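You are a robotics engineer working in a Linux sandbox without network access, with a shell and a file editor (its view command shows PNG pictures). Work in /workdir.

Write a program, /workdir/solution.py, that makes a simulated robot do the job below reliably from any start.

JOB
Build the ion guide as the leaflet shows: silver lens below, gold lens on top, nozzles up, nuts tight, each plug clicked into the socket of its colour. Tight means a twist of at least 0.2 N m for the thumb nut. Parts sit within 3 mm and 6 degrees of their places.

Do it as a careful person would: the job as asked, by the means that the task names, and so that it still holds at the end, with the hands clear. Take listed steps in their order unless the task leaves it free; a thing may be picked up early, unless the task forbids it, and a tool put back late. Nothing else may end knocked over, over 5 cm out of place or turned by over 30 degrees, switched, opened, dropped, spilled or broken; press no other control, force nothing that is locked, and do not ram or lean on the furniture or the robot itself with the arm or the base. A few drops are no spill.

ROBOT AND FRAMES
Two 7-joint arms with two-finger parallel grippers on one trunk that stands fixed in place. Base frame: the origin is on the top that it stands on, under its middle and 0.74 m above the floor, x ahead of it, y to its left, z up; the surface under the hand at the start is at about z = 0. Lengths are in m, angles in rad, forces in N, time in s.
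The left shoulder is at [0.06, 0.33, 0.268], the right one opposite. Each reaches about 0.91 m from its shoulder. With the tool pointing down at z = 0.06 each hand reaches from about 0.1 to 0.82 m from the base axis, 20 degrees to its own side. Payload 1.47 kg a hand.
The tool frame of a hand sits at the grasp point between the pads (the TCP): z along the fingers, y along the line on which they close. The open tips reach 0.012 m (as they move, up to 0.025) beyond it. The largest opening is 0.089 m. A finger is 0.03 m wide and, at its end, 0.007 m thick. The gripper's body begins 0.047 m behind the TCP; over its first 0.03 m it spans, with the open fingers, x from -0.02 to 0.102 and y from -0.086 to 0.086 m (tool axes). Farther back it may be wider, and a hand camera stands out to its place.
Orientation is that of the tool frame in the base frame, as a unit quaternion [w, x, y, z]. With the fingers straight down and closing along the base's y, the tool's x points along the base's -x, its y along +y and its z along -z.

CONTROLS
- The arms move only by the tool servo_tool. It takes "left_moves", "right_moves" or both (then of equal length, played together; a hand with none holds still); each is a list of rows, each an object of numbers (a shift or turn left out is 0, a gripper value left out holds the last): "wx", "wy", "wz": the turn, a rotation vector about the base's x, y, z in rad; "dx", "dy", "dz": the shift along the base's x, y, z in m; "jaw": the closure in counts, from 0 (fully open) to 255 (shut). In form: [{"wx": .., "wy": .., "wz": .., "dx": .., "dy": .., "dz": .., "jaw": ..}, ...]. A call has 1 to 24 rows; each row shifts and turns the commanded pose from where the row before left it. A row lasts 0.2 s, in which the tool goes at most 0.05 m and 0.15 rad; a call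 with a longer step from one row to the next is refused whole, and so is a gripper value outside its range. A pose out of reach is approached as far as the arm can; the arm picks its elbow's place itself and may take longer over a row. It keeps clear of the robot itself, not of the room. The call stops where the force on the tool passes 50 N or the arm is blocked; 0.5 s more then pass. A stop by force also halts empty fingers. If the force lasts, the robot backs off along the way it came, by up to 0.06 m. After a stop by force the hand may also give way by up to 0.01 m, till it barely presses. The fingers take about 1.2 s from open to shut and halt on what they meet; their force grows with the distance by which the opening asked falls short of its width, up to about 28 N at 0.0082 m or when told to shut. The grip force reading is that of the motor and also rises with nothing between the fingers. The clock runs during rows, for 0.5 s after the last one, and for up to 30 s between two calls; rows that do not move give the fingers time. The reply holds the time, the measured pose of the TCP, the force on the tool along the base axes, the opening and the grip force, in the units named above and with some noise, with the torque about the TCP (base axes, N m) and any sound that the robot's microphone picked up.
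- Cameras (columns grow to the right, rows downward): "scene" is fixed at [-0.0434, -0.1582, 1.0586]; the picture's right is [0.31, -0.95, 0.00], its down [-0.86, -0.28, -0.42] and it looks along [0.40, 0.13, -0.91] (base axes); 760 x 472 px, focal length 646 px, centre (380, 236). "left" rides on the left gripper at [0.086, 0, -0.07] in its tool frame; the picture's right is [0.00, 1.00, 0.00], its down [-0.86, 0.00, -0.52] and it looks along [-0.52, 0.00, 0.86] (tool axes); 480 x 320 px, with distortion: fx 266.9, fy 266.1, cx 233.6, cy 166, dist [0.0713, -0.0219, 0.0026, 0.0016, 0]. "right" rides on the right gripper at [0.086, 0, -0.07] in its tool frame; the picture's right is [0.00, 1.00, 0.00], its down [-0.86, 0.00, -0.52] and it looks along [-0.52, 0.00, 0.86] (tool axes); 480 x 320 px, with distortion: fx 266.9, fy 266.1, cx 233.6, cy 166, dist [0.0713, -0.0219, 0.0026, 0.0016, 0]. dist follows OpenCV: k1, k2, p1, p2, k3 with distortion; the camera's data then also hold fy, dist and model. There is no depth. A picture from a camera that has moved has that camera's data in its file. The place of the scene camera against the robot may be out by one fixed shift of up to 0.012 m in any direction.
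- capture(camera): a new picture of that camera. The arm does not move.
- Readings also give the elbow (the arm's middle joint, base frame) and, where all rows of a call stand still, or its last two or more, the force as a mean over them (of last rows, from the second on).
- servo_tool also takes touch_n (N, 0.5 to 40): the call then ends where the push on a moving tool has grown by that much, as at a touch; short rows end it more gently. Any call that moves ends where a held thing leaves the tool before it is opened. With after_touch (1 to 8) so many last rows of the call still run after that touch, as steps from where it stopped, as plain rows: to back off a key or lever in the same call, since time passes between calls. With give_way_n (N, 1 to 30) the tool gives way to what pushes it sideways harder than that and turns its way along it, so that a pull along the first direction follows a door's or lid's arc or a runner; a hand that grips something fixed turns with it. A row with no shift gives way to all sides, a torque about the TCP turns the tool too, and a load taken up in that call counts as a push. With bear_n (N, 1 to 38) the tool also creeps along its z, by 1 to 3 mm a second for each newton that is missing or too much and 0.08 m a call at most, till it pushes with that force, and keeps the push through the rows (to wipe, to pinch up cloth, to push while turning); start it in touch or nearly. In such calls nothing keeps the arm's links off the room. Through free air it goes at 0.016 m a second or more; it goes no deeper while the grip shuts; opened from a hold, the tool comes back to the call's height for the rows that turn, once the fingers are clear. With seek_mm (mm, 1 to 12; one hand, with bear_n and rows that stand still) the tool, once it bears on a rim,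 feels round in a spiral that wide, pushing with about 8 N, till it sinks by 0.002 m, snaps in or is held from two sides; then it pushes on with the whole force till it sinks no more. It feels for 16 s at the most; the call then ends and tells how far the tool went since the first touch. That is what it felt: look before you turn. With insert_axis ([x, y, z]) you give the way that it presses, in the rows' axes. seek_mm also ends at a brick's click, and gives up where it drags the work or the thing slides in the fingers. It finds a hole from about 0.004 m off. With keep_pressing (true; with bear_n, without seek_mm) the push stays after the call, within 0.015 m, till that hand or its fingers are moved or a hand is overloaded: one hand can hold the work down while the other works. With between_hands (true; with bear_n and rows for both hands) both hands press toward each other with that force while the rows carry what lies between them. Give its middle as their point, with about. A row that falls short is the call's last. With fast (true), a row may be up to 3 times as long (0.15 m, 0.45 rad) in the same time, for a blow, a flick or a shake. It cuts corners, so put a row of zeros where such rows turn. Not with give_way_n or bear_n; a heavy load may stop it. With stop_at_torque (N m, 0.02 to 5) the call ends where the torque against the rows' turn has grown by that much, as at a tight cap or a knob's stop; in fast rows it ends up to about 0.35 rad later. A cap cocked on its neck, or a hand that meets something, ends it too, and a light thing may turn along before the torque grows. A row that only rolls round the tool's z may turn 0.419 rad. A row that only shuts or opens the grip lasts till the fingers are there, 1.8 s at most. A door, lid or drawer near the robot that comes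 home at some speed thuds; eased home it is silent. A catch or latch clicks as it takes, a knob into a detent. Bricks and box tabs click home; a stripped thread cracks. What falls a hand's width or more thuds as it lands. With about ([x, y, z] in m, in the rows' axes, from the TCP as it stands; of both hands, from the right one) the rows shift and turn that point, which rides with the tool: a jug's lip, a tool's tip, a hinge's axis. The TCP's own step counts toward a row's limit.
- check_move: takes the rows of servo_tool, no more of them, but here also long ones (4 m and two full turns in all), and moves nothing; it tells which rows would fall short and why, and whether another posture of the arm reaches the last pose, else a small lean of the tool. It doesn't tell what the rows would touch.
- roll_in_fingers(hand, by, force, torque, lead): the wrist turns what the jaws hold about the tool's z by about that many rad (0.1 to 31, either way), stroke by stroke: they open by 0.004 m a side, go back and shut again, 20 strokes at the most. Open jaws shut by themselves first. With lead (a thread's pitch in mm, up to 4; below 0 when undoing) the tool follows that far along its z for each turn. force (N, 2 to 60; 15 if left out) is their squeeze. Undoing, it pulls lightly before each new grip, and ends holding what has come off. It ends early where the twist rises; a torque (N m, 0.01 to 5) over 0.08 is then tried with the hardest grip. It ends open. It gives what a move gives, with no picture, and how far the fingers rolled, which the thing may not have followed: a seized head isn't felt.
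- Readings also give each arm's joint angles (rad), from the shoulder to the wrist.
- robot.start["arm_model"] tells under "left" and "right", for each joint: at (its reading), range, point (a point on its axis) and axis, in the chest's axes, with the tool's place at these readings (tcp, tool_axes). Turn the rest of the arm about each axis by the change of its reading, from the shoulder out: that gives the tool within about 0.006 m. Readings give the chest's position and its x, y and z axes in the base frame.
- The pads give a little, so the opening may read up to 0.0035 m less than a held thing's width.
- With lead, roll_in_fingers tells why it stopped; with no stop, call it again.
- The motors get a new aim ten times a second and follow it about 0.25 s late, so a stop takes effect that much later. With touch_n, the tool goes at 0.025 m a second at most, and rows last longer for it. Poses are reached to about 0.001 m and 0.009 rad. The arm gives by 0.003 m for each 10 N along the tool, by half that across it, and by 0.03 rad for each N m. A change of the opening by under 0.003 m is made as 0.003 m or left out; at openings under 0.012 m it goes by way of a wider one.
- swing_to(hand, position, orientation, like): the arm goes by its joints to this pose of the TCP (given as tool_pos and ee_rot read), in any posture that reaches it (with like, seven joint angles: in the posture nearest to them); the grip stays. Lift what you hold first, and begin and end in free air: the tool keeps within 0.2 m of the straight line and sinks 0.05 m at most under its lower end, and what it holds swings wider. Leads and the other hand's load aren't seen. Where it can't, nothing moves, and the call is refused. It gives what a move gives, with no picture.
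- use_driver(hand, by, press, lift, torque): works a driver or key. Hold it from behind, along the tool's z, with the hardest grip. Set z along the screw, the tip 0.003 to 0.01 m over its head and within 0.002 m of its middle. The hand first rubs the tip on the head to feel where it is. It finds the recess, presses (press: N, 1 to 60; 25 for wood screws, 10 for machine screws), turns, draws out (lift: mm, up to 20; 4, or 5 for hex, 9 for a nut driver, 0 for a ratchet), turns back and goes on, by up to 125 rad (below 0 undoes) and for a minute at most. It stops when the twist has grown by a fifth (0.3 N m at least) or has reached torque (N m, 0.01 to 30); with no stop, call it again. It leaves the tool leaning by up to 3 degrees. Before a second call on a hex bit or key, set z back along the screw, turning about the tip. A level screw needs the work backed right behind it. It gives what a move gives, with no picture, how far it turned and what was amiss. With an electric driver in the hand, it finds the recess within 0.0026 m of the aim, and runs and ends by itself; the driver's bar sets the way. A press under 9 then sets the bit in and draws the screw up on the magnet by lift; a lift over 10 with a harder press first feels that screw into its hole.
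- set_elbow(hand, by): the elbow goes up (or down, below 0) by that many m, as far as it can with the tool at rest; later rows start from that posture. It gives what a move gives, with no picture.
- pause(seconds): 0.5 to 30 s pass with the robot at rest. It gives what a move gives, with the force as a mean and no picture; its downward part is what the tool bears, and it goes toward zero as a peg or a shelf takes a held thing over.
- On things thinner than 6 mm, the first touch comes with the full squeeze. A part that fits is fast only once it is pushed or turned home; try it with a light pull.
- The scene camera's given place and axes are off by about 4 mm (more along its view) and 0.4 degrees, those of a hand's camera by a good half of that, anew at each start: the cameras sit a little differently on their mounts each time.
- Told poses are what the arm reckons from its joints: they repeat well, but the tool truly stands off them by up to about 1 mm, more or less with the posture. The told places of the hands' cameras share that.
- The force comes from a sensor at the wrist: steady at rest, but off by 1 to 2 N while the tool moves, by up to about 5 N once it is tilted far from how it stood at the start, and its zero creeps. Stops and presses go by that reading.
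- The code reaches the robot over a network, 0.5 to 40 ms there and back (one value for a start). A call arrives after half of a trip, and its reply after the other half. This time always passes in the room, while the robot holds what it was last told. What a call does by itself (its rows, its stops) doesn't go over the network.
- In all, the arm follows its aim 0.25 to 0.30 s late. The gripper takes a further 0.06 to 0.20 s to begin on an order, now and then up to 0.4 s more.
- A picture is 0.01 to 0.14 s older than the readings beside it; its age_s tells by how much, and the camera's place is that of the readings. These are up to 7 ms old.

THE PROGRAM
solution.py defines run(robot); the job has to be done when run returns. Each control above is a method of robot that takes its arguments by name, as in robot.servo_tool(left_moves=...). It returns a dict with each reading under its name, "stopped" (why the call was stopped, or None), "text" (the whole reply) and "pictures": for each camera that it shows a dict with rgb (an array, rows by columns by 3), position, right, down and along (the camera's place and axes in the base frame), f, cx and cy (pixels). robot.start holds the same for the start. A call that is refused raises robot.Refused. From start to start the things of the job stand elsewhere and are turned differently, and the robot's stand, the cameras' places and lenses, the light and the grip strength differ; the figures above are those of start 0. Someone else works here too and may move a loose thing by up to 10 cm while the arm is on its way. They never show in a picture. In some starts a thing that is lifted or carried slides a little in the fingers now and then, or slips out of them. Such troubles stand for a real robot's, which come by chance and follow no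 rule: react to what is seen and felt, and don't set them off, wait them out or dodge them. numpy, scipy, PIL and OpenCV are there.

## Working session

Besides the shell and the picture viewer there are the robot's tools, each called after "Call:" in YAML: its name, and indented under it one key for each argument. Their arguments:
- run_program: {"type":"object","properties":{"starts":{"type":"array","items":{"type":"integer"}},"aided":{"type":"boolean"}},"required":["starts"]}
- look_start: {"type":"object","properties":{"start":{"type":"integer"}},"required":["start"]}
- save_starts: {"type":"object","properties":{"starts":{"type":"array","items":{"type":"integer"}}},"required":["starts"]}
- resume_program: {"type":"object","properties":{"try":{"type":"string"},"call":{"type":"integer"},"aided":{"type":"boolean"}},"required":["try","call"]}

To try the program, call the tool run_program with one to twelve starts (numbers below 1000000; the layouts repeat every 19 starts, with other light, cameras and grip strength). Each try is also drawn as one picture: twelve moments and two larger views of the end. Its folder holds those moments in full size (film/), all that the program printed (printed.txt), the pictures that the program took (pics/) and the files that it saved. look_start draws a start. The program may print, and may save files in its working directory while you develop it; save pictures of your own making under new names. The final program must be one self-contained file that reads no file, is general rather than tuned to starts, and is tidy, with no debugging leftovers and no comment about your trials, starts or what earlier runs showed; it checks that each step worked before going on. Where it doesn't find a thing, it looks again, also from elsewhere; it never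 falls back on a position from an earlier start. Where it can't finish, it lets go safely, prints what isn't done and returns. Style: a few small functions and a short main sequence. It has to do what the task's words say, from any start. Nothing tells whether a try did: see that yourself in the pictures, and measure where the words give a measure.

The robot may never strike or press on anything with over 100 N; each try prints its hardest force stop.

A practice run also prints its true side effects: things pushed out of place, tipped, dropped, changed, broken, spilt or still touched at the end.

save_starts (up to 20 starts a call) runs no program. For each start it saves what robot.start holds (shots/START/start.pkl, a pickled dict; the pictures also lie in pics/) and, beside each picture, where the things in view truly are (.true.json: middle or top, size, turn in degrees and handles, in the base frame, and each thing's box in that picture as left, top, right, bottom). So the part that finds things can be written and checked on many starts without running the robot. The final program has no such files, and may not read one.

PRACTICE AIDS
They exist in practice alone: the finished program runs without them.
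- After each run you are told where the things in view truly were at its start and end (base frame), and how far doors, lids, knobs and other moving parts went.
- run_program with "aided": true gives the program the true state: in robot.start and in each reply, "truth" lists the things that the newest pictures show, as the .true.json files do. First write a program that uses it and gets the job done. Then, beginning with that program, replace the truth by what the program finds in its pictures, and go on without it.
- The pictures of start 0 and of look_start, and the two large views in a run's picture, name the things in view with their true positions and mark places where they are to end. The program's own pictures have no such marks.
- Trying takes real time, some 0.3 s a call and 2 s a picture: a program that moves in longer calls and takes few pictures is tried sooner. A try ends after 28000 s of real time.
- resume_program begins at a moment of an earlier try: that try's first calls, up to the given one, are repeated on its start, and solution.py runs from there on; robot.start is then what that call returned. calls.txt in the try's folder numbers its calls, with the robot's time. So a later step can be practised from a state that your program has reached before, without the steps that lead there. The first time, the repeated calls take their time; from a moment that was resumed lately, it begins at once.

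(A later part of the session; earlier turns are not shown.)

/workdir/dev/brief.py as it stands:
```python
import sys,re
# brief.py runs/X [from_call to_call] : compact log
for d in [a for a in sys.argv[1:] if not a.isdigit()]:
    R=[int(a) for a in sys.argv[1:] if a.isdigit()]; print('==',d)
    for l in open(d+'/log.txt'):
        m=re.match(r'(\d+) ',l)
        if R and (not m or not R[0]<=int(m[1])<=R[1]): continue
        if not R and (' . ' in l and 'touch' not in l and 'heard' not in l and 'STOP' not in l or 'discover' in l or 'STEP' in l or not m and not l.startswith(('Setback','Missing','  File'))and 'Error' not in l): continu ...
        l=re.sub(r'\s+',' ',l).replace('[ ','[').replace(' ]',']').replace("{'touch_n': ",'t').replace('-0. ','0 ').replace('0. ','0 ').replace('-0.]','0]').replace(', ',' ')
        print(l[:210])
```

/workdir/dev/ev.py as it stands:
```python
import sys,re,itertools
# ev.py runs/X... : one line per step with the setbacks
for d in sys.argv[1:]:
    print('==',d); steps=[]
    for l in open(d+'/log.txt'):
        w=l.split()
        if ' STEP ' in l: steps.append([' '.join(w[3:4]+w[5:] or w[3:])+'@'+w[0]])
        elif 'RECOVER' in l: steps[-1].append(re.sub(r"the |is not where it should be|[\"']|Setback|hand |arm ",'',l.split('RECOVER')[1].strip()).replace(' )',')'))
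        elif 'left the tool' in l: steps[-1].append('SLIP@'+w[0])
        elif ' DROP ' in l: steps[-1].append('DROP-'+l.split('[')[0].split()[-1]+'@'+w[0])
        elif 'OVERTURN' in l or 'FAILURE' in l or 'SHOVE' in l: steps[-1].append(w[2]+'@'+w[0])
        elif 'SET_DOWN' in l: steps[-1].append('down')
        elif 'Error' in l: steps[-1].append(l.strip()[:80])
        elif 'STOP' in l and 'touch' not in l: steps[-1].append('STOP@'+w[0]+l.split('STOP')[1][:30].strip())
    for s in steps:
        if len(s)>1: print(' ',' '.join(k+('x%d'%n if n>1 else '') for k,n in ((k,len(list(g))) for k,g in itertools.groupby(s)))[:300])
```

```bash
cd /workdir && python dev/ev.py runs/033_start* ; python dev/brief.py runs/033_start157 | tail -80
```

```text
== runs/033_start152
  0 red plug@105 down
  1 blue plug@149 Missing(blue plug) SHOVE@212 Missing(blue plug) SHOVE@274 Missing(blue plug) down
  4 spacer@441 Blocked(right found no way)
== runs/033_start153
  0 red plug@105 Blocked(right cant get down there) Blocked(left cant get down there)x2 down Blocked(right cant get down there) down
  1 blue plug@165 Blocked(left cant get down there) down
  5 yoke@304 down Blocked(right cant get down there)
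  10 yoke@477 down
  14 nut@616 Missing(nut)
== runs/033_start154
  0 red plug@105 down
  1 blue plug@153 down
  10 yoke@444 down
  14 nut@584 Blocked(left found no way)x2
== runs/033_start155
  3 spacer@200 Missing(spacer)
  4 spacer@291 Blocked(right cant get down there)
  10 yoke@478 Blocked(left found no way) down
== runs/033_start156
  0 red plug@105 down
  1 blue plug@152 down
  10 yoke@441 down Missing(yoke)
== runs/033_start157
  0 red plug@105 down
  1 blue plug@149 down
  6 rod@315 SLIP@326 Missing(rod)x2
== runs/033_start158
  0 red plug@105 down Missing(red plug)
  5 yoke@328 Blocked(left cant get down there)
  10 yoke@482 Missing(yoke) Blocked(right found no way) down
  12 spacer@621 Blocked(right found no way)
== runs/033_start159
  0 red plug@105 Blocked(right cant get down there) down
  11 spacer@457 Blocked(right found no way)
== runs/033_start160
  5 yoke@260 Blocked(right found no way)x2 down Missing(yoke) down
  10 yoke@509 Blocked(right found no way)x4 down
== runs/033_start161
  0 red plug@105 down
  1 blue plug@150 down
  4 spacer@258 Blocked(right cant get down there)
  10 yoke@441 down
== runs/033_start162
  1 blue plug@133 down
  10 yoke@443 Missing(yoke) Blocked(left cant get down there) down
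== runs/033_start163
  0 red plug@105 down
  5 yoke@274 down Blocked(left cant get down there)
  10 yoke@446 down
  13 gold lens@554 SLIP@565 Missing(gold lens) down
112 153 measure red plug q 0.60 moved [-0.4 1.2 0] [0 0 -0.021] 
114 156 . servo r [0 0 -25.] t7} -> [343.2 -440.9 29.8] F [0.1 0.6 -0.4] Tz 0.03 w 0.0276 
116 159 SET_DOWN red plug right c5.0 w22 tilt -0.30 at [0.201 -0.142 0.029] J[1.3 -0.7 -0.1 2.4 -0.3 1.6 -0.9] 
120 177 . servo r [0 0 -52.] t6} -> [200.8 -141.5 28.6] F [-0.2 -0.3 0.5] Tz 0.02 w 0.0136 STOP touch {'stopped in row 2 (right hand)': "the force on the tool changed by as much as was asked; the commanded pose
122 180 PICK red plug right c4.0 w28 tilt 0.97 at [0.21 -0.157 0.028] J[1.1 -1.3 -0.9 2.8 0.1 1.3 -1.4] 
128 189 measure red plug q 0.87 moved [-0.9 0.5 0] [0 0 0.01] 
130 192 . servo r [0 0 -25.] t7} -> [209. -156.3 27.] F [-0.3 0.8 0.6] Tz 0.05 w 0.0276 
132 195 MOUNT red plug right c1.6 w22 tilt -0.60 at [0.397 -0.146 0.059] J[0.6 0.2 0 1.6 -0.1 1.9 -0.2] 
140 202 held red plug q 0.53 moved [-0.1 0 0.1] [0 -0.003 0] 
140 202 measure flange q 0.70 moved [0.4 -1. 0.] [-0.001 0.001 -0.002] 
144 206 held red plug q 0.56 moved [0 0 0.2] [0 -0.001 0] 
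146 208 . servo r [0 0 -10.] t6} -> [396.5 -147.2 62.2] F [-0.9 -0.2 1.6] Tz 0.0 w 0.0136 
147 210 . servo r [0 0 -17.] t28} -> [397.9 -145.8 55.3] F [-6.8 -1.2 27.3] Tz -0.08 w 0.0136 {'heard': 'snap'} 
149 215 PICK blue plug right c2.1 w28 tilt -0.30 at [0.408 -0.45 0.029] J[-0.5 -0.2 0 2. 0.2 1.6 0.5] 
155 226 measure blue plug q 0.76 moved [0.2 1.4 0.] [0 0 0.062] 
157 229 . servo r [0 0 -25.] t7} -> [407.1 -449.7 29.9] F [-0.2 0.6 0.3] Tz 0.01 w 0.0276 
159 232 SET_DOWN blue plug right c4.1 w22 tilt -0.30 at [0.318 0 0.029] J[0.7 0 0 1.9 0.2 1.5 0.8] 
163 251 . servo r [0 0 -52.] t6} -> [317.4 0 29.5] F [-0.2 0.3 1.5] Tz 0.01 w 0.014 STOP touch {'stopped in row 2 (right hand)': "the force on the tool changed by as much as was asked; the commanded pose now li
165 254 PICK blue plug right c3.2 w28 tilt 0.80 at [0.312 0 0.029] J[0.8 -0.5 0.4 2.5 -0.7 0.9 1.6] 
171 262 measure blue plug q 0.67 moved [0.4 0.5 0.] [0 0 0.002] 
173 265 . servo r [0 0 -25.] t7} -> [312.2 0.6 29.8] F [-0.3 -0.4 -2.2] Tz 0.07 w 0.0276 
175 268 MOUNT blue plug right c1.8 w22 tilt -0.77 at [0.399 -0.09 0.048] J[0.9 0.3 0 1.5 -0.4 2. -0.6] 
183 275 held blue plug q 0.66 moved [-0.4 0 0.] [0 0 0.] 
183 275 measure flange q 0.69 moved [-0.1 -0.7 -0.2] [0.001 -0.002 0.002] 
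187 279 held blue plug q 0.67 moved [-0.1 0 0.2] [0 0 0] 
189 282 . servo r [0 0 -10.] t6} -> [398.6 -89.5 50.5] F [-0.8 -0.8 1.5] Tz 0.07 w 0.014 
190 284 . servo r [0 0 -17.] t28} -> [399.3 -88.7 46.9] F [-1.2 -1.1 2.4] Tz 0.06 w 0.014 STOP touch {'heard': 'snap' 'stopped in row 9 (right hand)': "the force on the tool changed by as much as was asked; the
192 287 PICK silver lens left c4.5 w64 tilt 0.00 at [0.248 0.14 0.034] J[0.9 -0.7 -0.1 2.5 -0.1 1.4 -0.8] 
199 298 measure silver lens q 0.84 moved [0.2 0 0.1] [0 0 0.] 
201 300 . servo l [0 0 -25.] t7} -> [249.2 140.1 33.6] F [-0.1 0.3 0.4] Tz 0.01 w 0.064 
203 303 MOUNT silver lens left c3.0 w58 tilt -0.00 at [0.342 -0.128 0.108] J[1.1 0.2 -0.1 1.6 0 1.3 -0.8] 
211 309 held silver lens q 0.74 moved [-0.2 0.1 0.4] [0 -0.001 0.] 
211 309 measure flange q 0.82 moved [-0.7 1.5 -0.3] [-0.001 0 0.003] 
215 312 held silver lens q 0.75 moved [0 0 0.] [0 0 0.] 
217 315 . servo l [0 0 -10.] t6} -> [341.3 -125.8 190.7] F [-0.3 0.0 -1.3] Tz 0.01 w 0.05 
218 319 . servo l [0 0 -84.2] t10} -> [341.2 -125.7 106.7] F [-0.3 -0.3 -1.2] Tz 0.01 w 0.05 
223 324 measure flange q 0.85 moved [0.3 -0.3 0.] [0 0 -0.003] 
223 324 measure silver lens q 0.72 moved [-0.1 0.1 0.6] [0 0 -0.001] 
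223 324 PICK spacer right c4.0 w31 tilt 0.80 at [0.411 0.189 0.029] J[0.9 0.3 -0.1 1.7 0.9 1.1 -1.7] 
230 360 measure spacer q 0.95 moved [0.8 -0.2 0] [0 0 0.] 
232 363 . servo r [0 0 -25.] t7} -> [411.4 188.9 29.2] F [0.0 0.8 0.2] Tz 0.05 w 0.0308 
234 366 MOUNT spacer right c3.0 w25 tilt 0.80 at [0.338 -0.175 0.091] J[0.6 -0.1 -0.5 2.1 0.5 1.8 -2.4] 
242 374 held spacer q 0.82 moved [0 0 0.4] [0 0 0.] 
242 374 measure flange q 0.73 moved [0.3 -0.2 0.5] [0.003 0.001 0.004] 
246 377 held spacer q 0.84 moved [-0.1 0 0.1] [0 0 0.] 
248 380 . servo r [0 0 -10.] t6} -> [338.5 -175.3 201.4] F [-0.5 0.8 1.5] Tz 0.02 w 0.0168 
249 385 . servo r [0 0 -112.] t10} -> [338.5 -175.3 90.3] F [0.3 3.4 2.6] Tz 0.0 w 0.0168 
254 390 measure flange q 0.72 moved [0.2 0.1 0.2] [0 -0.001 -0.005] 
254 390 measure spacer q 0.66 moved [0 0 0.4] [0 0 0.] 
254 390 PICK spacer right c4.0 w31 tilt 0.80 at [0.221 0.232 0.029] J[1.2 0.2 -0.2 1.8 0.9 1.2 -1.8] 
260 426 measure spacer q 0.95 moved [1.3 0.5 0.] [0 0 0.] 
262 429 . servo r [-12.9 12.4 -17.4] t7} -> [222.4 232.3 29.3] F [-0.3 0.8 1.1] Tz 0.03 w 0.0308 
264 432 MOUNT spacer right c3.0 w25 tilt 0.80 at [0.357 -0.087 0.091] J[0.8 -0.1 -0.5 2.1 0.6 1.6 -2.2] 
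272 440 held spacer q 0.84 moved [0.1 0.1 0.3] [0 0 0.] 
272 440 measure flange q 0.80 moved [0.1 0.4 0.3] [0 0.001 -0.001] 
276 443 held spacer q 0.85 moved [0 0 0] [0 0 0.] 
278 446 . servo r [0 0 -10.] t6} -> [357.3 -87.7 201.] F [-0.4 0.7 1.3] Tz 0.03 w 0.0168 
279 451 . servo r [0 0 -111.8] t10} -> [357.4 -87.6 88.9] F [-0.3 0.7 1.3] Tz 0.04 w 0.0168 
284 456 measure flange q 0.76 moved [-0.6 0.4 0.2] [-0.001 0 -0.003] 
284 456 measure spacer q 0.62 moved [0 0 0.5] [0 0 0.] 
284 456 PICK yoke left c6.2 w64 tilt -0.00 at [0.025 0.126 0.024] J[2.7 -1.2 -0.5 2.6 -0.5 1.7 -2.] 
291 469 measure yoke q 0.97 moved [0.2 0.3 -0.1] [0 0 -0.001] 
293 471 . servo l [0 0 -25.] t7} -> [26.5 126.9 23.3] F [-0.3 -0.2 0.4] Tz 0.01 w 0.0644 
295 475 MOUNT yoke left c2.9 w58 tilt 0.00 at [0.341 -0.126 0.106] J[1.1 0.2 -0.1 1.6 0 1.3 -0.8] 
303 484 held yoke q 0.79 moved [-0.1 0.1 6.4] [0 0.002 -0.001] 
303 484 measure flange q 0.87 moved [0.2 -0.3 -0.5] [-0.001 -0.001 0.006] 
307 487 held yoke q 0.95 moved [0 0 0.] [0 0 0] 
309 490 . servo l [0 0 -10.] t6} -> [341.5 -126.5 200.7] F [-0.5 -0.3 -1.6] Tz 0.0 w 0.05 
310 494 . servo l [0 0 -91.8] t10} -> [340.8 -126.8 108.6] F [-0.6 -0.3 -1.4] Tz 0.01 w 0.05 
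315 499 measure flange q 0.88 moved [-0.2 -0.4 -0.2] [0 -0.001 0.002] 
315 499 measure yoke q 0.95 moved [0 0.1 1.] [-0.002 0 -0.003] 
315 499 PICK rod right c1.6 w22 tilt 0.00 at [0.373 -0.385 0.128] J[-0.2 -0.5 0 2.1 0 1.6 0.1] 
322 508 measure rod q 0.70 moved [-0.9 0.1 0] [0 0 0] 
324 511 . servo r [0 0 -25.] t7} -> [371.5 -385.9 127.8] F [0.0 0.4 0.2] Tz 0.0 w 0.0216 
326 513 . servo r [0 0 256.2] -> [371.8 -385.6 265.9] F [-0.2 0.3 0.0] Tz -0.01 w 0.0 STOP the held thing left the tool {'stopped in row 4 (right hand)': 'the held thing left the tool; the commanded pose is now
326 513 RECOVER Missing('the rod is not where it should be') 
380 572 LOCATE rod 20.5s [0.381 -0.364 0.059] axis [0.21 0.52 0.83] 
380 572 RECOVER Missing('the rod is not where it should be') 
430 648 LOCATE rod 19.5s [0.62 -0.442 0.008] axis [0.89 -0.45 0] 
432 681 END 
```

View /workdir/runs/033_start157/film.png

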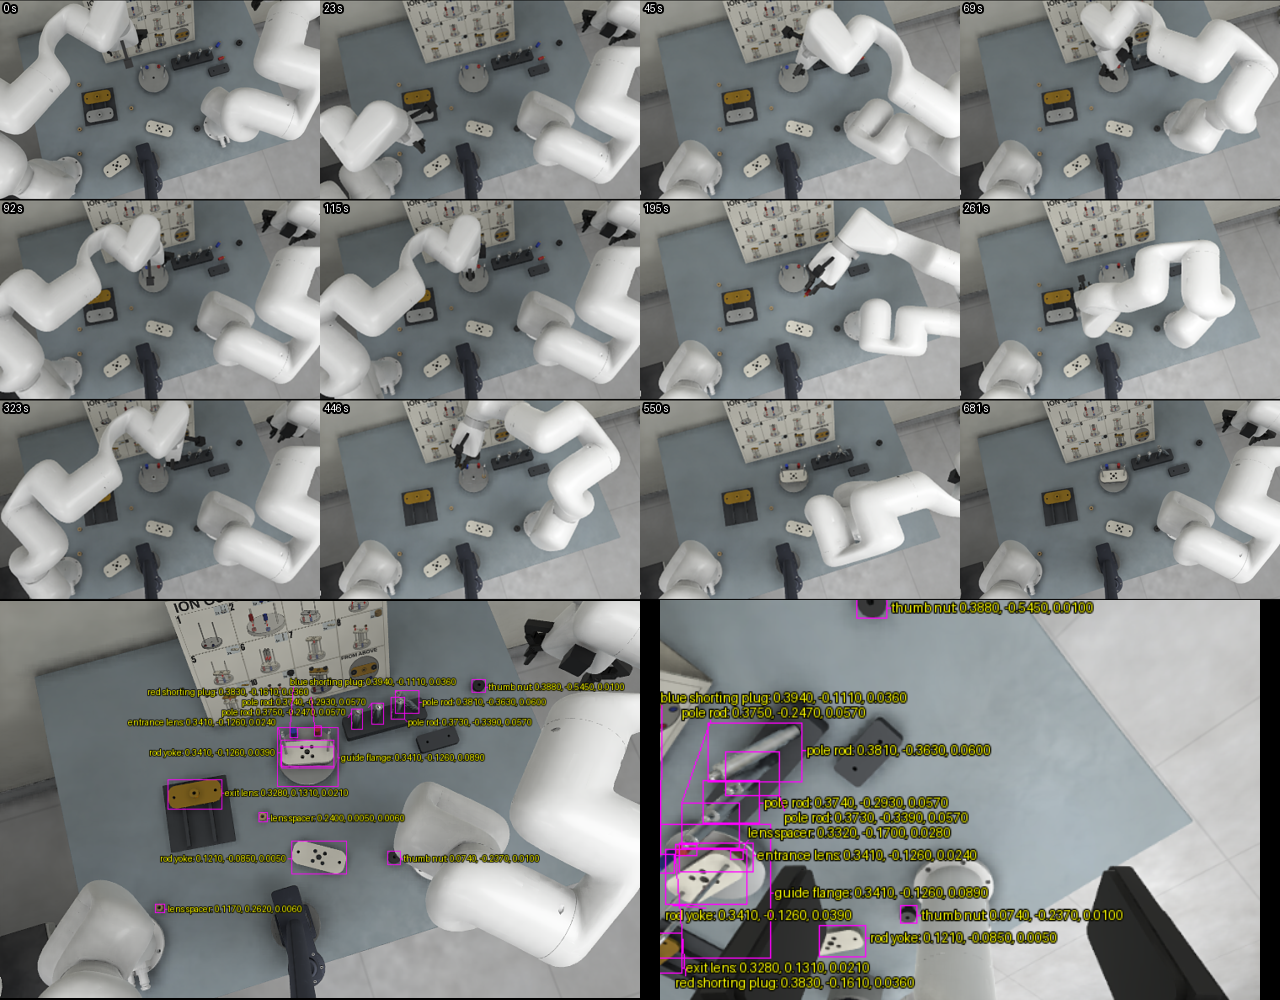

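```bash
cd /workdir && for r in runs/033_start*; do echo "== $r snaps: $(grep -c "'heard': 'snap'" $r/log.txt) other sounds: $(grep -o "'heard': '[^']*'" $r/log.txt | grep -v snap | sort | uniq -c | tr '\n' ' ')"; grep "roll_" $r/log.txt | sed 's/->.*Tz/Tz/' | cut -c1-330 | tail -4; done
```

```text
== runs/033_start152 snaps: 2 other sounds: 
844 1556    . roll_ l   {'by': np.float64(16.150967452117992), 'lead': 1.0, 'torque': 0.35} Tz -0.02 w 0.0403  {'fingers rolled': 15.533, 'strokes': 6}
858 1602    . roll_ r   {'by': np.float64(7.977354671752236), 'lead': 1.0, 'torque': 0.35} Tz 0.04 w 0.0403 it turns too hard, or the strokes slip, at about 0.24 N m {'fingers rolled': 5.236, 'strokes': 4}
859 1629    . roll_ r   {'by': np.float64(2.7413546717522084), 'lead': 1.0, 'torque': 0.35} Tz 0.04 w 0.0393 the twist at the wrist rose to the torque asked for {'fingers rolled': 1.309, 'strokes': 2}
873 1671    . roll_ l   {'by': np.float64(8.18194736776828), 'lead': 1.0, 'torque': 0.35} Tz -0.02 w 0.0393 the twist at the wrist rose to the torque asked for {'fingers rolled': 2.827, 'strokes': 4}
== runs/033_start153 snaps: 2 other sounds: 
764 1364    . roll_ r   {'by': 20, 'lead': 1.0, 'torque': 0.35} Tz 0.0 w 0.0393  {'fingers rolled': 19.199, 'strokes': 7}
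765 1426    . roll_ r   {'by': np.float64(15.361628597438791), 'lead': 1.0, 'torque': 0.35} Tz 0.0 w 0.0393  {'fingers rolled': 15.359, 'strokes': 6}
779 1472    . roll_ l   {'by': np.float64(8.267997876529165), 'lead': 1.0, 'torque': 0.35} Tz 0.02 w 0.0399 the twist at the wrist rose to the torque asked for {'fingers rolled': 5.219, 'strokes': 4}
793 1516    . roll_ r   {'by': np.float64(7.78439416888032), 'lead': 1.0, 'torque': 0.35} Tz 0.0 w 0.0393 the twist at the wrist rose to the torque asked for {'fingers rolled': 4.451, 'strokes': 4}
== runs/033_start154 snaps: 2 other sounds: 
680 1244    . roll_ l   {'by': 20, 'lead': 1.0, 'torque': 0.35} Tz -0.02 w 0.0392  {'fingers rolled': 18.675, 'strokes': 7}
681 1306    . roll_ l   {'by': np.float64(15.961409515182625), 'lead': 1.0, 'torque': 0.35} Tz -0.03 w 0.0392  {'fingers rolled': 15.708, 'strokes': 6}
694 1350    . roll_ l   {'by': np.float64(8.059004356737976), 'lead': 1.0, 'torque': 0.35} Tz -0.03 w 0.04 the twist at the wrist rose to the torque asked for {'fingers rolled': 5.288, 'strokes': 4}
707 1388    . roll_ l   {'by': np.float64(8.301959075523198), 'lead': 1.0, 'torque': 0.35} Tz -0.02 w 0.04 the twist at the wrist rose to the torque asked for {'fingers rolled': 3.002, 'strokes': 4}
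== runs/033_start155 snaps: 2 other sounds: 
714 1271    . roll_ r   {'by': 20, 'lead': 1.0, 'torque': 0.35} Tz 0.01 w 0.04  {'fingers rolled': 18.5, 'strokes': 7}
715 1332    . roll_ r   {'by': np.float64(16.021164769126962), 'lead': 1.0, 'torque': 0.35} Tz 0.02 w 0.0392  {'fingers rolled': 15.708, 'strokes': 6}
729 1378    . roll_ l   {'by': np.float64(7.967369984556863), 'lead': 1.0, 'torque': 0.35} Tz 0.01 w 0.04 the twist at the wrist rose to the torque asked for {'fingers rolled': 5.184, 'strokes': 4}
743 1422    . roll_ r   {'by': np.float64(8.175316936121892), 'lead': 1.0, 'torque': 0.35} Tz 0.02 w 0.04 the twist at the wrist rose to the torque asked for {'fingers rolled': 2.862, 'strokes': 4}
== runs/033_start156 snaps: 2 other sounds: 
724 1256    . roll_ r   {'by': 20, 'lead': 1.0, 'torque': 0.35} Tz 0.01 w 0.0407  {'fingers rolled': 19.373, 'strokes': 7}
725 1318    . roll_ r   {'by': np.float64(15.304312207736746), 'lead': 1.0, 'torque': 0.35} Tz 0.01 w 0.0407  {'fingers rolled': 15.307, 'strokes': 6}
738 1360    . roll_ r   {'by': np.float64(8.244919754931777), 'lead': 1.0, 'torque': 0.35} Tz 0.01 w 0.0391 it turns too hard, or the strokes slip, at about 0.33 N m {'fingers rolled': 4.643, 'strokes': 4}
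751 1399    . roll_ r   {'by': np.float64(8.24752659950382), 'lead': 1.0, 'torque': 0.35} Tz 0.0 w 0.04 the twist at the wrist rose to the torque asked for {'fingers rolled': 3.683, 'strokes': 4}
== runs/033_start157 snaps: 2 other sounds: 
== runs/033_start158 snaps: 2 other sounds: 
789 1490    . roll_ l   {'by': np.float64(2.249628659501663), 'lead': 1.0, 'torque': 0.35} Tz -0.01 w 0.0397  {'fingers rolled': 2.251, 'strokes': 2}
802 1536    . roll_ l   {'by': np.float64(7.903331580356422), 'lead': 1.0, 'torque': 0.35} Tz -0.02 w 0.0403 the twist at the wrist rose to the torque asked for {'fingers rolled': 4.765, 'strokes': 4}
815 1559    . roll_ l   {'by': np.float64(5.112482723733526), 'lead': 1.0, 'torque': 0.35} Tz -0.01 w 0.039 the twist at the wrist rose to the torque asked for {'fingers rolled': 0.0, 'strokes': 2}
828 1584    . roll_ l   {'by': np.float64(8.266565728164894), 'lead': 1.0, 'torque': 0.35} Tz 0.0 w 0.039 the twist at the wrist rose to the torque asked for {'fingers rolled': 0.017, 'strokes': 2}
== runs/033_start159 snaps: 2 other sounds: 
667 1205    . roll_ l   {'by': 20, 'lead': 1.0, 'torque': 0.35} Tz 0.0 w 0.0408  {'fingers rolled': 19.722, 'strokes': 7}
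668 1267    . roll_ l   {'by': np.float64(14.960745010436625), 'lead': 1.0, 'torque': 0.35} Tz 0.01 w 0.0408  {'fingers rolled': 14.957, 'strokes': 6}
681 1318    . roll_ l   {'by': np.float64(8.221430711591383), 'lead': 1.0, 'torque': 0.35} Tz 0.0 w 0.04 the twist at the wrist rose to the torque asked for {'fingers rolled': 6.039, 'strokes': 5}
694 1356    . roll_ l   {'by': np.float64(8.29535292641956), 'lead': 1.0, 'torque': 0.35} Tz 0.01 w 0.04 the twist at the wrist rose to the torque asked for {'fingers rolled': 3.718, 'strokes': 4}
== runs/033_start160 snaps: 2 other sounds: 
766 1354    . roll_ l   {'by': np.float64(1.6542140316898888), 'lead': 1.0, 'torque': 0.35} Tz 0.01 w 0.0391 the twist at the wrist rose to the torque asked for {'fingers rolled': 0.559, 'strokes': 2}
779 1413    . roll_ l   {'by': np.float64(8.090440481174555), 'lead': 1.0, 'torque': 0.35} Tz 0.01 w 0.0395  {'fingers rolled': 8.098, 'strokes': 6}
792 1438    . roll_ l   {'by': np.float64(8.3090086875661), 'lead': 1.0, 'torque': 0.35} Tz 0.01 w 0.0399 the twist at the wrist rose to the torque asked for {'fingers rolled': 0.279, 'strokes': 2}
805 1465    . roll_ l   {'by': np.float64(7.122045158292196), 'lead': 1.0, 'torque': 0.35} Tz 0.01 w 0.0391 the twist at the wrist rose to the torque asked for {'fingers rolled': 0.367, 'strokes': 2}
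== runs/033_start161 snaps: 2 other sounds: 
684 1201    . roll_ r   {'by': 20, 'lead': 1.0, 'torque': 0.35} Tz 0.01 w 0.0391  {'fingers rolled': 18.5, 'strokes': 7}
685 1262    . roll_ r   {'by': np.float64(16.054268616625002), 'lead': 1.0, 'torque': 0.35} Tz 0.02 w 0.0405  {'fingers rolled': 16.057, 'strokes': 6}
699 1308    . roll_ l   {'by': np.float64(8.118662568205568), 'lead': 1.0, 'torque': 0.35} Tz 0.0 w 0.0401 the twist at the wrist rose to the torque asked for {'fingers rolled': 5.341, 'strokes': 4}
713 1349    . roll_ r   {'by': np.float64(8.262096019462136), 'lead': 1.0, 'torque': 0.35} Tz 0.01 w 0.0401 the twist at the wrist rose to the torque asked for {'fingers rolled': 2.845, 'strokes': 4}
== runs/033_start162 snaps: 2 other sounds: 
764 1388    . roll_ r   {'by': np.float64(8.164861633550794), 'lead': 1.0, 'torque': 0.35} Tz 0.0 w 0.0399 the twist at the wrist rose to the torque asked for {'fingers rolled': 0.349, 'strokes': 2}
777 1436    . roll_ r   {'by': np.float64(4.901720536646675), 'lead': 1.0, 'torque': 0.35} Tz 0.01 w 0.0395  {'fingers rolled': 4.904, 'strokes': 5}
790 1462    . roll_ r   {'by': np.float64(8.229431086642792), 'lead': 1.0, 'torque': 0.35} Tz 0.01 w 0.0399 the twist at the wrist rose to the torque asked for {'fingers rolled': 0.349, 'strokes': 2}
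803 1485    . roll_ r   {'by': np.float64(3.2785153744916427), 'lead': 1.0, 'torque': 0.35} Tz 0.01 w 0.0391 the twist at the wrist rose to the torque asked for {'fingers rolled': 0.017, 'strokes': 2}
== runs/033_start163 snaps: 2 other sounds: 
768 1319    . roll_ l   {'by': 20, 'lead': 1.0, 'torque': 0.35} Tz 0.01 w 0.0408  {'fingers rolled': 19.199, 'strokes': 7}
769 1382    . roll_ l   {'by': np.float64(15.422126518869028), 'lead': 1.0, 'torque': 0.35} Tz 0.02 w 0.0408  {'fingers rolled': 15.429, 'strokes': 6}
782 1424    . roll_ l   {'by': np.float64(8.249912742179058), 'lead': 1.0, 'torque': 0.35} Tz 0.02 w 0.0392 the twist at the wrist rose to the torque asked for {'fingers rolled': 6.458, 'strokes': 4}
795 1466    . roll_ l   {'by': np.float64(8.074912460066471), 'lead': 1.0, 'torque': 0.35} Tz 0.02 w 0.04 the twist at the wrist rose to the torque asked for {'fingers rolled': 2.827, 'strokes': 4}
```

```bash
cd /workdir && python - <<'E'
from PIL import Image
import glob
ims=[Image.open(f).crop((0,600,640,1000)).resize((480,300)) for f in sorted(glob.glob('runs/033_start*/film.png'))]
W=Image.new('RGB',(480*3,300*4))
for i,m in enumerate(ims): W.paste(m,(480*(i%3),300*(i//3)))
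W.save('/tmp/ends.png')
E
ls runs/033_start152/film | tail -5; cat src/f_plan.py
```

```text
07_722s.png
08_1026s.png
09_1199s.png
10_1425s.png
11_1678s.png


# ---------------------------------------------------------------- choosing how to hold and where to reach

# A part's width, the height on its axis where the pads close, how far the fingertips may reach below that,
# the hand's best and greatest tilt at the part's seat, and the number of turns that leave the part the same.
Hold = collections.namedtuple("Hold", "width height depths best_tilt most_tilt symmetry")
LENS_HOLD = Hold(0.050, 0.002, (0.006, 0.0025), 0.0, 0.1, 2)
PLUG_HOLD = Hold(0.014, 0.022, (0.0058,), -0.6, 0.85, 24)
HOLDS = {
    "silver lens": LENS_HOLD, "gold lens": LENS_HOLD, "red plug": PLUG_HOLD, "blue plug": PLUG_HOLD,
    "yoke": Hold(0.050, 0.005, (0.004,), 0.0, 0.1, 2),
    "spacer": Hold(0.017, 0.006, (0.005,), 0.8, 0.85, 48),
    "rod": Hold(0.008, 0.104, (0.004,), 0.0, 0.2, 24),
    "nut": Hold(0.027, 0.014, (0.008, 0.005), 0.0, 0.85, 24),
}
NOZZLE = (0, 0, 0.008)
TILTS = (0.0, 0.3, -0.3, 0.6, -0.6, -0.68, 0.8, -0.8, 0.97, -0.97)
# How much wider than a part the fingers open, to take it (as a rule, in a tight spot, round a pillar) and to let go.
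SPARE, TIGHT_SPARE, WIDE_SPARE, RELEASE_OPENING = 0.014, 0.007, 0.075, 0.008
HOVER, SHOVE, AMPLE_ROOM = 0.05, 0.08, 0.008
MAST = (-0.02, 0.0)
PILLARS = [((0.06, 0.33), 0.2), ((0.06, -0.33), 0.2), (MAST, 0.14)]
BENDS = [(1.0, 0.0), (0.78, 0.0), (0.85, 0.7)]

# The tool's pose in the part's frame, the width that is held, whether the part can be mounted that way,
# and the number of turns about the part's axis that serve as well.
Grip = collections.namedtuple("Grip", "cost pose width fits_seat symmetry")
# One way to a part: the part's pose, the tool's pose there, the route down to it and the posture at its top.
Reach = collections.namedtuple("Reach", "cost arm grip opening pose tool route joints")


def is_overturned_lens(part):
    return part.shape is LENS and part.pose[2, 2] < 0


def is_fallen_rod(part):
    return part.kind == "rod" and abs(part.pose[2, 2]) < 0.7


def holding_points(part):
    """Where a part can be held: (drawback, point, turn of the hand, width, depths).
    A drawback of 1 or more is a makeshift, which serves only to set the part down elsewhere."""
    hold, lies = HOLDS[part.kind], abs(part.pose[2, 2]) < 0.95
    point, yaws = np.array([0, 0, hold.height]), (0, np.pi)[:1 + lies]
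    if is_fallen_rod(part):
        return [(drawback, [0, 0, height], yaw, 0.016, (0.007,))
                for drawback, height in ((1, 0.075), (1.3, 0.09), (1.1, 0.05), (1.4, 0.02)) for yaw in yaws]
    points = [(0, point, yaw, hold.width, hold.depths) for yaw in yaws if not is_overturned_lens(part)]
    if part.kind in PLUGS and lies:
        points += [(0.5, point + [0, 0, 0.006], yaw, hold.width, hold.depths) for yaw in yaws]
    if part.shape is LENS and not is_overturned_lens(part):
        points += [(1.2, NOZZLE, yaw, 0.020, (0.003,)) for yaw in turns(4, np.pi)]
    if hold.symmetry == 2:
        points += [(1, point + [x, 0, 0], 0, hold.width, hold.depths) for x in (-0.028, 0.028)]
    elif abs(part.pose[2, 2]) < 0.1:
        points += [(1, part.shape.middle, yaw + np.pi / 2, 2 * part.shape.extent[2], hold.depths) for yaw in yaws]
    return points


def level_axes(pose):
    """Axes that share a pose's y and have z up: along its own z if that is nearly upright."""
    up = pose[:3, 2] * np.sign(pose[2, 2]) if abs(pose[2, 2]) > 0.9 else [0, 0, 1]
    ahead = np.cross(pose[:3, 1], up)
    ahead /= length(ahead)
    return frame(np.c_[ahead, pose[:3, 1], np.cross(ahead, pose[:3, 1])])


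def grips(part):
    """The grips that can take a part as it rests; a tilted pad has its lowest corner under the point that is held."""
    hold, level = HOLDS[part.kind], level_axes(part.pose)
    makeshift_tilt = max(TILTS) * (part.pose[2, 2] < -0.8)
    for drawback, point, yaw, width, depths in holding_points(part):
        for tilt, depth in itertools.product(TILTS, depths):
            side, corner = np.copysign(0.015, tilt), max(1 - abs(tilt) / 0.8, 0) ** 2
            pose = (inverse(part.pose) @ shift(*apply(part.pose, point)) @ level @ spin(yaw)
                    @ pointing([side * corner, 0, -depth], 0, tilt) @ shift(side, 0, -fingertip(width)))
            seat_tilt = tilt_of(pose)
            fits_seat = drawback < 1 and abs(seat_tilt) < hold.most_tilt
            cost = 1.5 * abs(seat_tilt - hold.best_tilt) if fits_seat else 1 + abs(tilt - makeshift_tilt)
            yield Grip(cost + drawback + 2 * depths.index(depth), pose, width, fits_seat, hold.symmetry)


def pushes(part, heading):
    """The grips that put the shut fingers behind a part, with their side or their lowest edge toward a heading."""
    behind = shift(*apply(part.pose, part.shape.middle)) @ spin(heading)
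    back, _, bottom = apply(inverse(behind) @ part.pose, part.shape.skin).min(0)
    for yaw, tilt in itertools.product(turns(4), TILTS[:5]):
        if np.cos(yaw) * tilt > -0.1:
            tool = (behind @ pointing([back - 0.02, 0, bottom + 0.002], yaw, tilt)
                    @ shift(0.015 * np.sign(tilt), 0, -fingertip(0)))
            yield Grip(abs(tilt), inverse(part.pose) @ tool, 0.0, False, 1)


def alike(pose, grip):
    """The poses in which a part looks the same and can be held from above with level jaws."""
    poses = np.array([pose @ spin(angle) for angle in turns(grip.symmetry)])
    slope = np.abs(poses[:, 2, 1])
    return poses[((poses @ grip.pose)[:, 2, 2] < -0.5) & (slope < slope.min() + 0.1)]


def hand_gap(tool, openings, bodies):
    """The room that is left round the hand in a pose, up to what is ample; below zero it does not fit there."""
    jaws, gap = [fingers(round(1000 * opening)) for opening in openings], AMPLE_ROOM
    lowest = [apply(tool, shape.skin)[:, 2].min() for shape in (HAND, *jaws)]
    if lowest[0] < 0.004 or min(lowest) < -0.001:
        return -1.0
    for shape, margin in zip((HAND, *jaws), (0.004, 0.0006, 0.0006)):
        if gap > 0:
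            gap = clearance(shape, tool, bodies, gap + margin) - margin
    return gap


def crowding(tool, opening):
    """Grows from 0 to 1 as the hand nears the robot itself; at 1 the robot won't go there."""
    jaws = fingers(round(1000 * opening))
    return 1 - min(clearance(shape, tool, [(ROBOT_BERTH, UPRIGHT)], 0.05) for shape in (HAND, jaws)) / 0.05


def hand_fits(tool, opening, bodies):
    return hand_gap(tool, [opening], bodies) > 0 and crowding(tool, opening) < 1


def hidden_share(points, eye, bodies):
    """The share of some points that the bodies hide from the eye."""
    hidden = [shape.hides(apply(inverse(pose), eye), apply(inverse(pose), points)) for shape, pose in bodies]
    return np.any(hidden, 0).mean()


def berthed(pose, share=1.0):
    """The nearest pose that is well away from the robot's own pillars."""
    for pillar, berth in PILLARS:
        away = pose[:2, 3] - pillar
        pose = shift(*away * max(share * berth / length(away) - 1, 0)) @ pose
    return pose


def hemmed_in(pose):
    """How much closer a pose is to one of the robot's pillars than is comfortable."""
    return length((berthed(pose) - pose)[:2, 3])


def route_to(tool, height, share=0.0, righting=0.0):
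    """Five poses from a height down to a tool pose. With a share of the berth round the robot's pillars,
    the hand comes down that far out, with some of its tilt righted, and then goes in along its fingers."""
    righted = pitch(-righting * tilt_of(tool) / 3)
    hover = tool @ shift(z=-HOVER) @ righted if share else shift(z=HOVER) @ tool
    corner = berthed(hover, share) @ righted @ righted
    return np.array([*(shift(z=share * (height - corner[2, 3])) @ corner for share in (1, 0.5, 0)), hover, tool])


def is_upright(route):
    return np.allclose(route[0, :2, 3], route[-1, :2, 3])


def waypoints(route):
    return [*route[:-1], *map(halfway, route, route[1:])]


def way_is_free(bench, part, way, postures, bodies):
    """Whether the arm's links, its hand and the part that it carries keep clear of everything on a way."""
    points, tools = way.arm.links(postures), waypoints(way.route)
    carried = [] if is_upright(way.route) else tools @ inverse(way.grip.pose)
    return (points[:, 2].min() > 0.08 and length(points[:, :2] - MAST).min() > 0.1
            and length(points[:, None] - bench.other(way.arm).parked_links).min() > 0.15
            and all(shape.distance(apply(inverse(pose), points)).min() > 0.095 for shape, pose in bodies[1:])
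            and all(hand_fits(tool, way.opening, bodies) for tool in tools)
            and all(clearance(part.shape, pose, bodies) > 0 for pose in carried))


def reach(bench, arm, part, pose, grip, spare, slides=(0.0,)):
    """The best way for an arm to a part in a pose, or None. The hand is open by `spare` there;
    where it has no room, it may stop short by one of the slides."""
    bodies, poses, opening = bench.bodies(part), alike(pose, grip), min(grip.width + spare, WIDE_OPEN)
    if not len(poses):
        return None
    hang = (poses[0] @ grip.pose)[2, 3] - apply(pose, part.shape.skin)[:, 2].min()
    height = TRAVEL_HEIGHT + max(HOLDS[part.kind].height, hang - 0.025)
    bends = BENDS if spare != RELEASE_OPENING and hemmed_in(pose) else [()]
    routes = [route_to(tool, height, *bend) for bend in bends for tool in poses @ grip.pose]
    swivels, routes = np.repeat([0, -0.7, 0.7], len(routes)), np.array(3 * routes)
    postures, ease = arm.follow(routes, swivels)
    costs, best = 0.1 / np.maximum(ease, 1e-3) + np.abs(swivels) + 5 * spare + (spare == TIGHT_SPARE), None
    for i in np.argsort(costs)[:np.count_nonzero(ease > 0.04)]:
        if best and best.cost < costs[i] + 0.3:
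            break
        for slide in slides:
            tool = shift(z=slide) @ routes[i, -1]
            gap = hand_gap(tool, (grip.width, opening), bodies)
            if gap > 0:
                risks = crowding(tool, opening), bench.misgiving(arm, tool)
                hidden = hidden_share(apply(pose, [part.shape.middle]), (tool @ arm.mount)[:3, 3], bodies)
                cost = costs[i] + 10 * slide + 1 - gap / AMPLE_ROOM + 2 * sum(risks) + hidden
                route = route_to(tool, height) if slide else routes[i]
                way = Reach(cost, arm, grip, opening, poses[i % len(poses)], tool, route, postures[i, 0])
                better = not best or cost < best.cost
                if better and max(risks) < 1 and way_is_free(bench, part, way, postures[i], bodies):
                    best = way
                break
    return best


def takings(bench, part, options, seat=None):
    """The reaches that can take a part with one of the grips, the better grips first; with a seat, only those
    that lead on to it. Close to a pillar, wide open fingers may pass on either side of it."""
    spares = [SPARE, *[WIDE_SPARE] * int(hemmed_in(part.pose) > 0.06), *[TIGHT_SPARE] * part.strayed]
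    for grip, arm in itertools.product(sorted(options, key=lambda grip: grip.cost), bench.arms):
        leave = None if seat is None else way_to_seat(bench, arm, part, grip, seat)
        if seat is None or leave:
            if take := cheapest(filter(None, (reach(bench, arm, part, part.pose, grip, spare) for spare in spares))):
                yield take._replace(cost=take.cost + grip.cost + (leave.cost if leave else 0))


def way_to_seat(bench, arm, part, grip, seat):
    """The best reach that brings a part, held in a grip, to its seat or far down the studs, or None."""
    highest = STUD_TOP - (0.009 if part.kind == "spacer" else 0.055) if part.kind in ON_STUDS else 0
    slides = np.arange(0, np.clip(highest - seat[2, 3], 0.001, 0.105), 0.008)
    plan = functools.partial(reach, bench, arm, part, seat, grip, RELEASE_OPENING, slides)
    return bench.recall((arm, part), grip.pose, plan) if grip.fits_seat else None


def taking_for_seat(bench, part, seat):
    """The best reach that takes a part so that it can go straight to its seat, or None."""
    best = None
    for take in takings(bench, part, grips(part), seat):
        if best and best.cost < take.grip.cost + 2:
            break
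        best = cheapest(filter(None, (best, take)))
    return best


def taking_for_rack(bench, part):
    """A reach that takes a fallen rod so that it can be stood in the rack, or None."""
    by_top = [grip for grip in grips(part) if abs(tilt_of(grip.pose)) < 1 and grip.pose[2, 3] > 0.07]
    for take in takings(bench, part, by_top):
        if any(reach(bench, take.arm, part, slot, take.grip, RELEASE_OPENING) for slot in bench.free_slots(part)):
            return take._replace(cost=take.cost + 5)
    return None


def taking_onward(bench, part, seat):
    return taking_for_rack(bench, part) if is_fallen_rod(part) else taking_for_seat(bench, part, seat)


def free_spots(bench, part):
    """Resting poses for a part on the bare table, the roomiest and easiest to reach first."""
    points = grid(np.arange(0.14, 0.45, 0.02), np.arange(-0.36, 0.37, 0.02), 0.005).reshape(-1, 3)
    room = np.min([shape.distance(apply(inverse(pose), points)) for shape, pose in bench.bodies(part)], 0)
    merit = np.minimum(room - part.shape.radius, 0.06) - 0.1 * length(points - [0.3, 0, 0])
    for pillar, berth in PILLARS:
        merit -= 0.4 * np.maximum(berth + 0.05 - length(points[:, :2] - pillar), 0)
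    for _ in range(8):
        best = merit.argmax()
        for rest, _, angles in RESTS[part.kind] * bool(room[best] > part.shape.radius + 0.005):
            if apply(rest, part.shape.skin)[:, 2].min() < 0.001:
                yield from (shift(*points[best, :2]) @ spin(angle) @ rest for angle in angles[::len(angles) // 6 or 1])
        merit[length(points - points[best]) < 0.07] = -1


def propped(pose):
    """The pose of a lens that stands on one end, leaning so that it tips over into the given pose."""
    return pose @ shift(-LENS.extent[0]) @ pitch(-1.19) @ shift(LENS.extent[0])


def ways_aside(bench, arm, part, grip, seat):
    """The reaches that set a part, held in a grip, on a free spot; with a seat, only spots that lead on to it."""
    turning = part.strayed and grip.pose[2, 2] > 0.5 and seat is not None
    slots, spots = bench.free_slots(part) if part.kind in ("rod", *PLUGS) else [], list(free_spots(bench, part))
    for spot in slots + spots if part.kind == "rod" else spots + slots:
        with part.supposed_at(spot):
            onward = None if seat is None else bench.recall(part, spot, lambda: taking_onward(bench, part, seat))
        pose = propped(spot) if turning and part.shape is LENS else spot
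        slides = (0.0, 0.009, 0.016) if turning and part.kind != "rod" and abs(spot[2, 2]) < 0.1 else (0.0,)
        if (seat is None or onward) and (leave := reach(bench, arm, part, pose, grip, RELEASE_OPENING, slides)):
            yield leave._replace(cost=leave.cost + (onward.cost if onward else 0))


def cheapest(ways, among=8):
    return min(itertools.islice(ways, among), key=lambda way: way.cost, default=None)


def taking_for_detour(bench, part, seat):
    """A reach that takes a part so that it can be set down where it is better to take, or None."""
    takes = sorted(itertools.islice(takings(bench, part, grips(part)), 12), key=lambda take: take.cost)
    for goal, take in itertools.product((seat, None)[:1 + (part.detours < 3)], takes):
        if any(ways_aside(bench, take.arm, part, take.grip, goal)):
            return take._replace(grip=take.grip._replace(fits_seat=False))
    return None


def shovings(bench, part):
    """The reaches from which a part that can't be taken can be pushed to where it can, each with its push."""
    bodies, across = bench.bodies(part), part.pose[:2, 1]
    for heading in np.arctan2(across[1], across[0]) + turns(8 if part.shape.radius < 0.03 else 4):
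        path = [shift(run * np.cos(heading), run * np.sin(heading)) for run in np.linspace(0, SHOVE, 5)[1:]]
        with part.supposed_at(path[-1] @ part.pose):
            onward = next(takings(bench, part, grips(part)), None)
        if not onward or any(clearance(part.shape, step @ part.pose, bodies) < -0.002 for step in path):
            continue
        for grip, arm in itertools.product(pushes(part, heading), bench.arms):
            way = reach(bench, arm, part, part.pose, grip, 0.0)
            if way and all(hand_fits(step @ way.tool, way.opening, bodies) for step in path):
                yield way._replace(cost=way.cost + grip.cost + onward.cost), path[-1]
```

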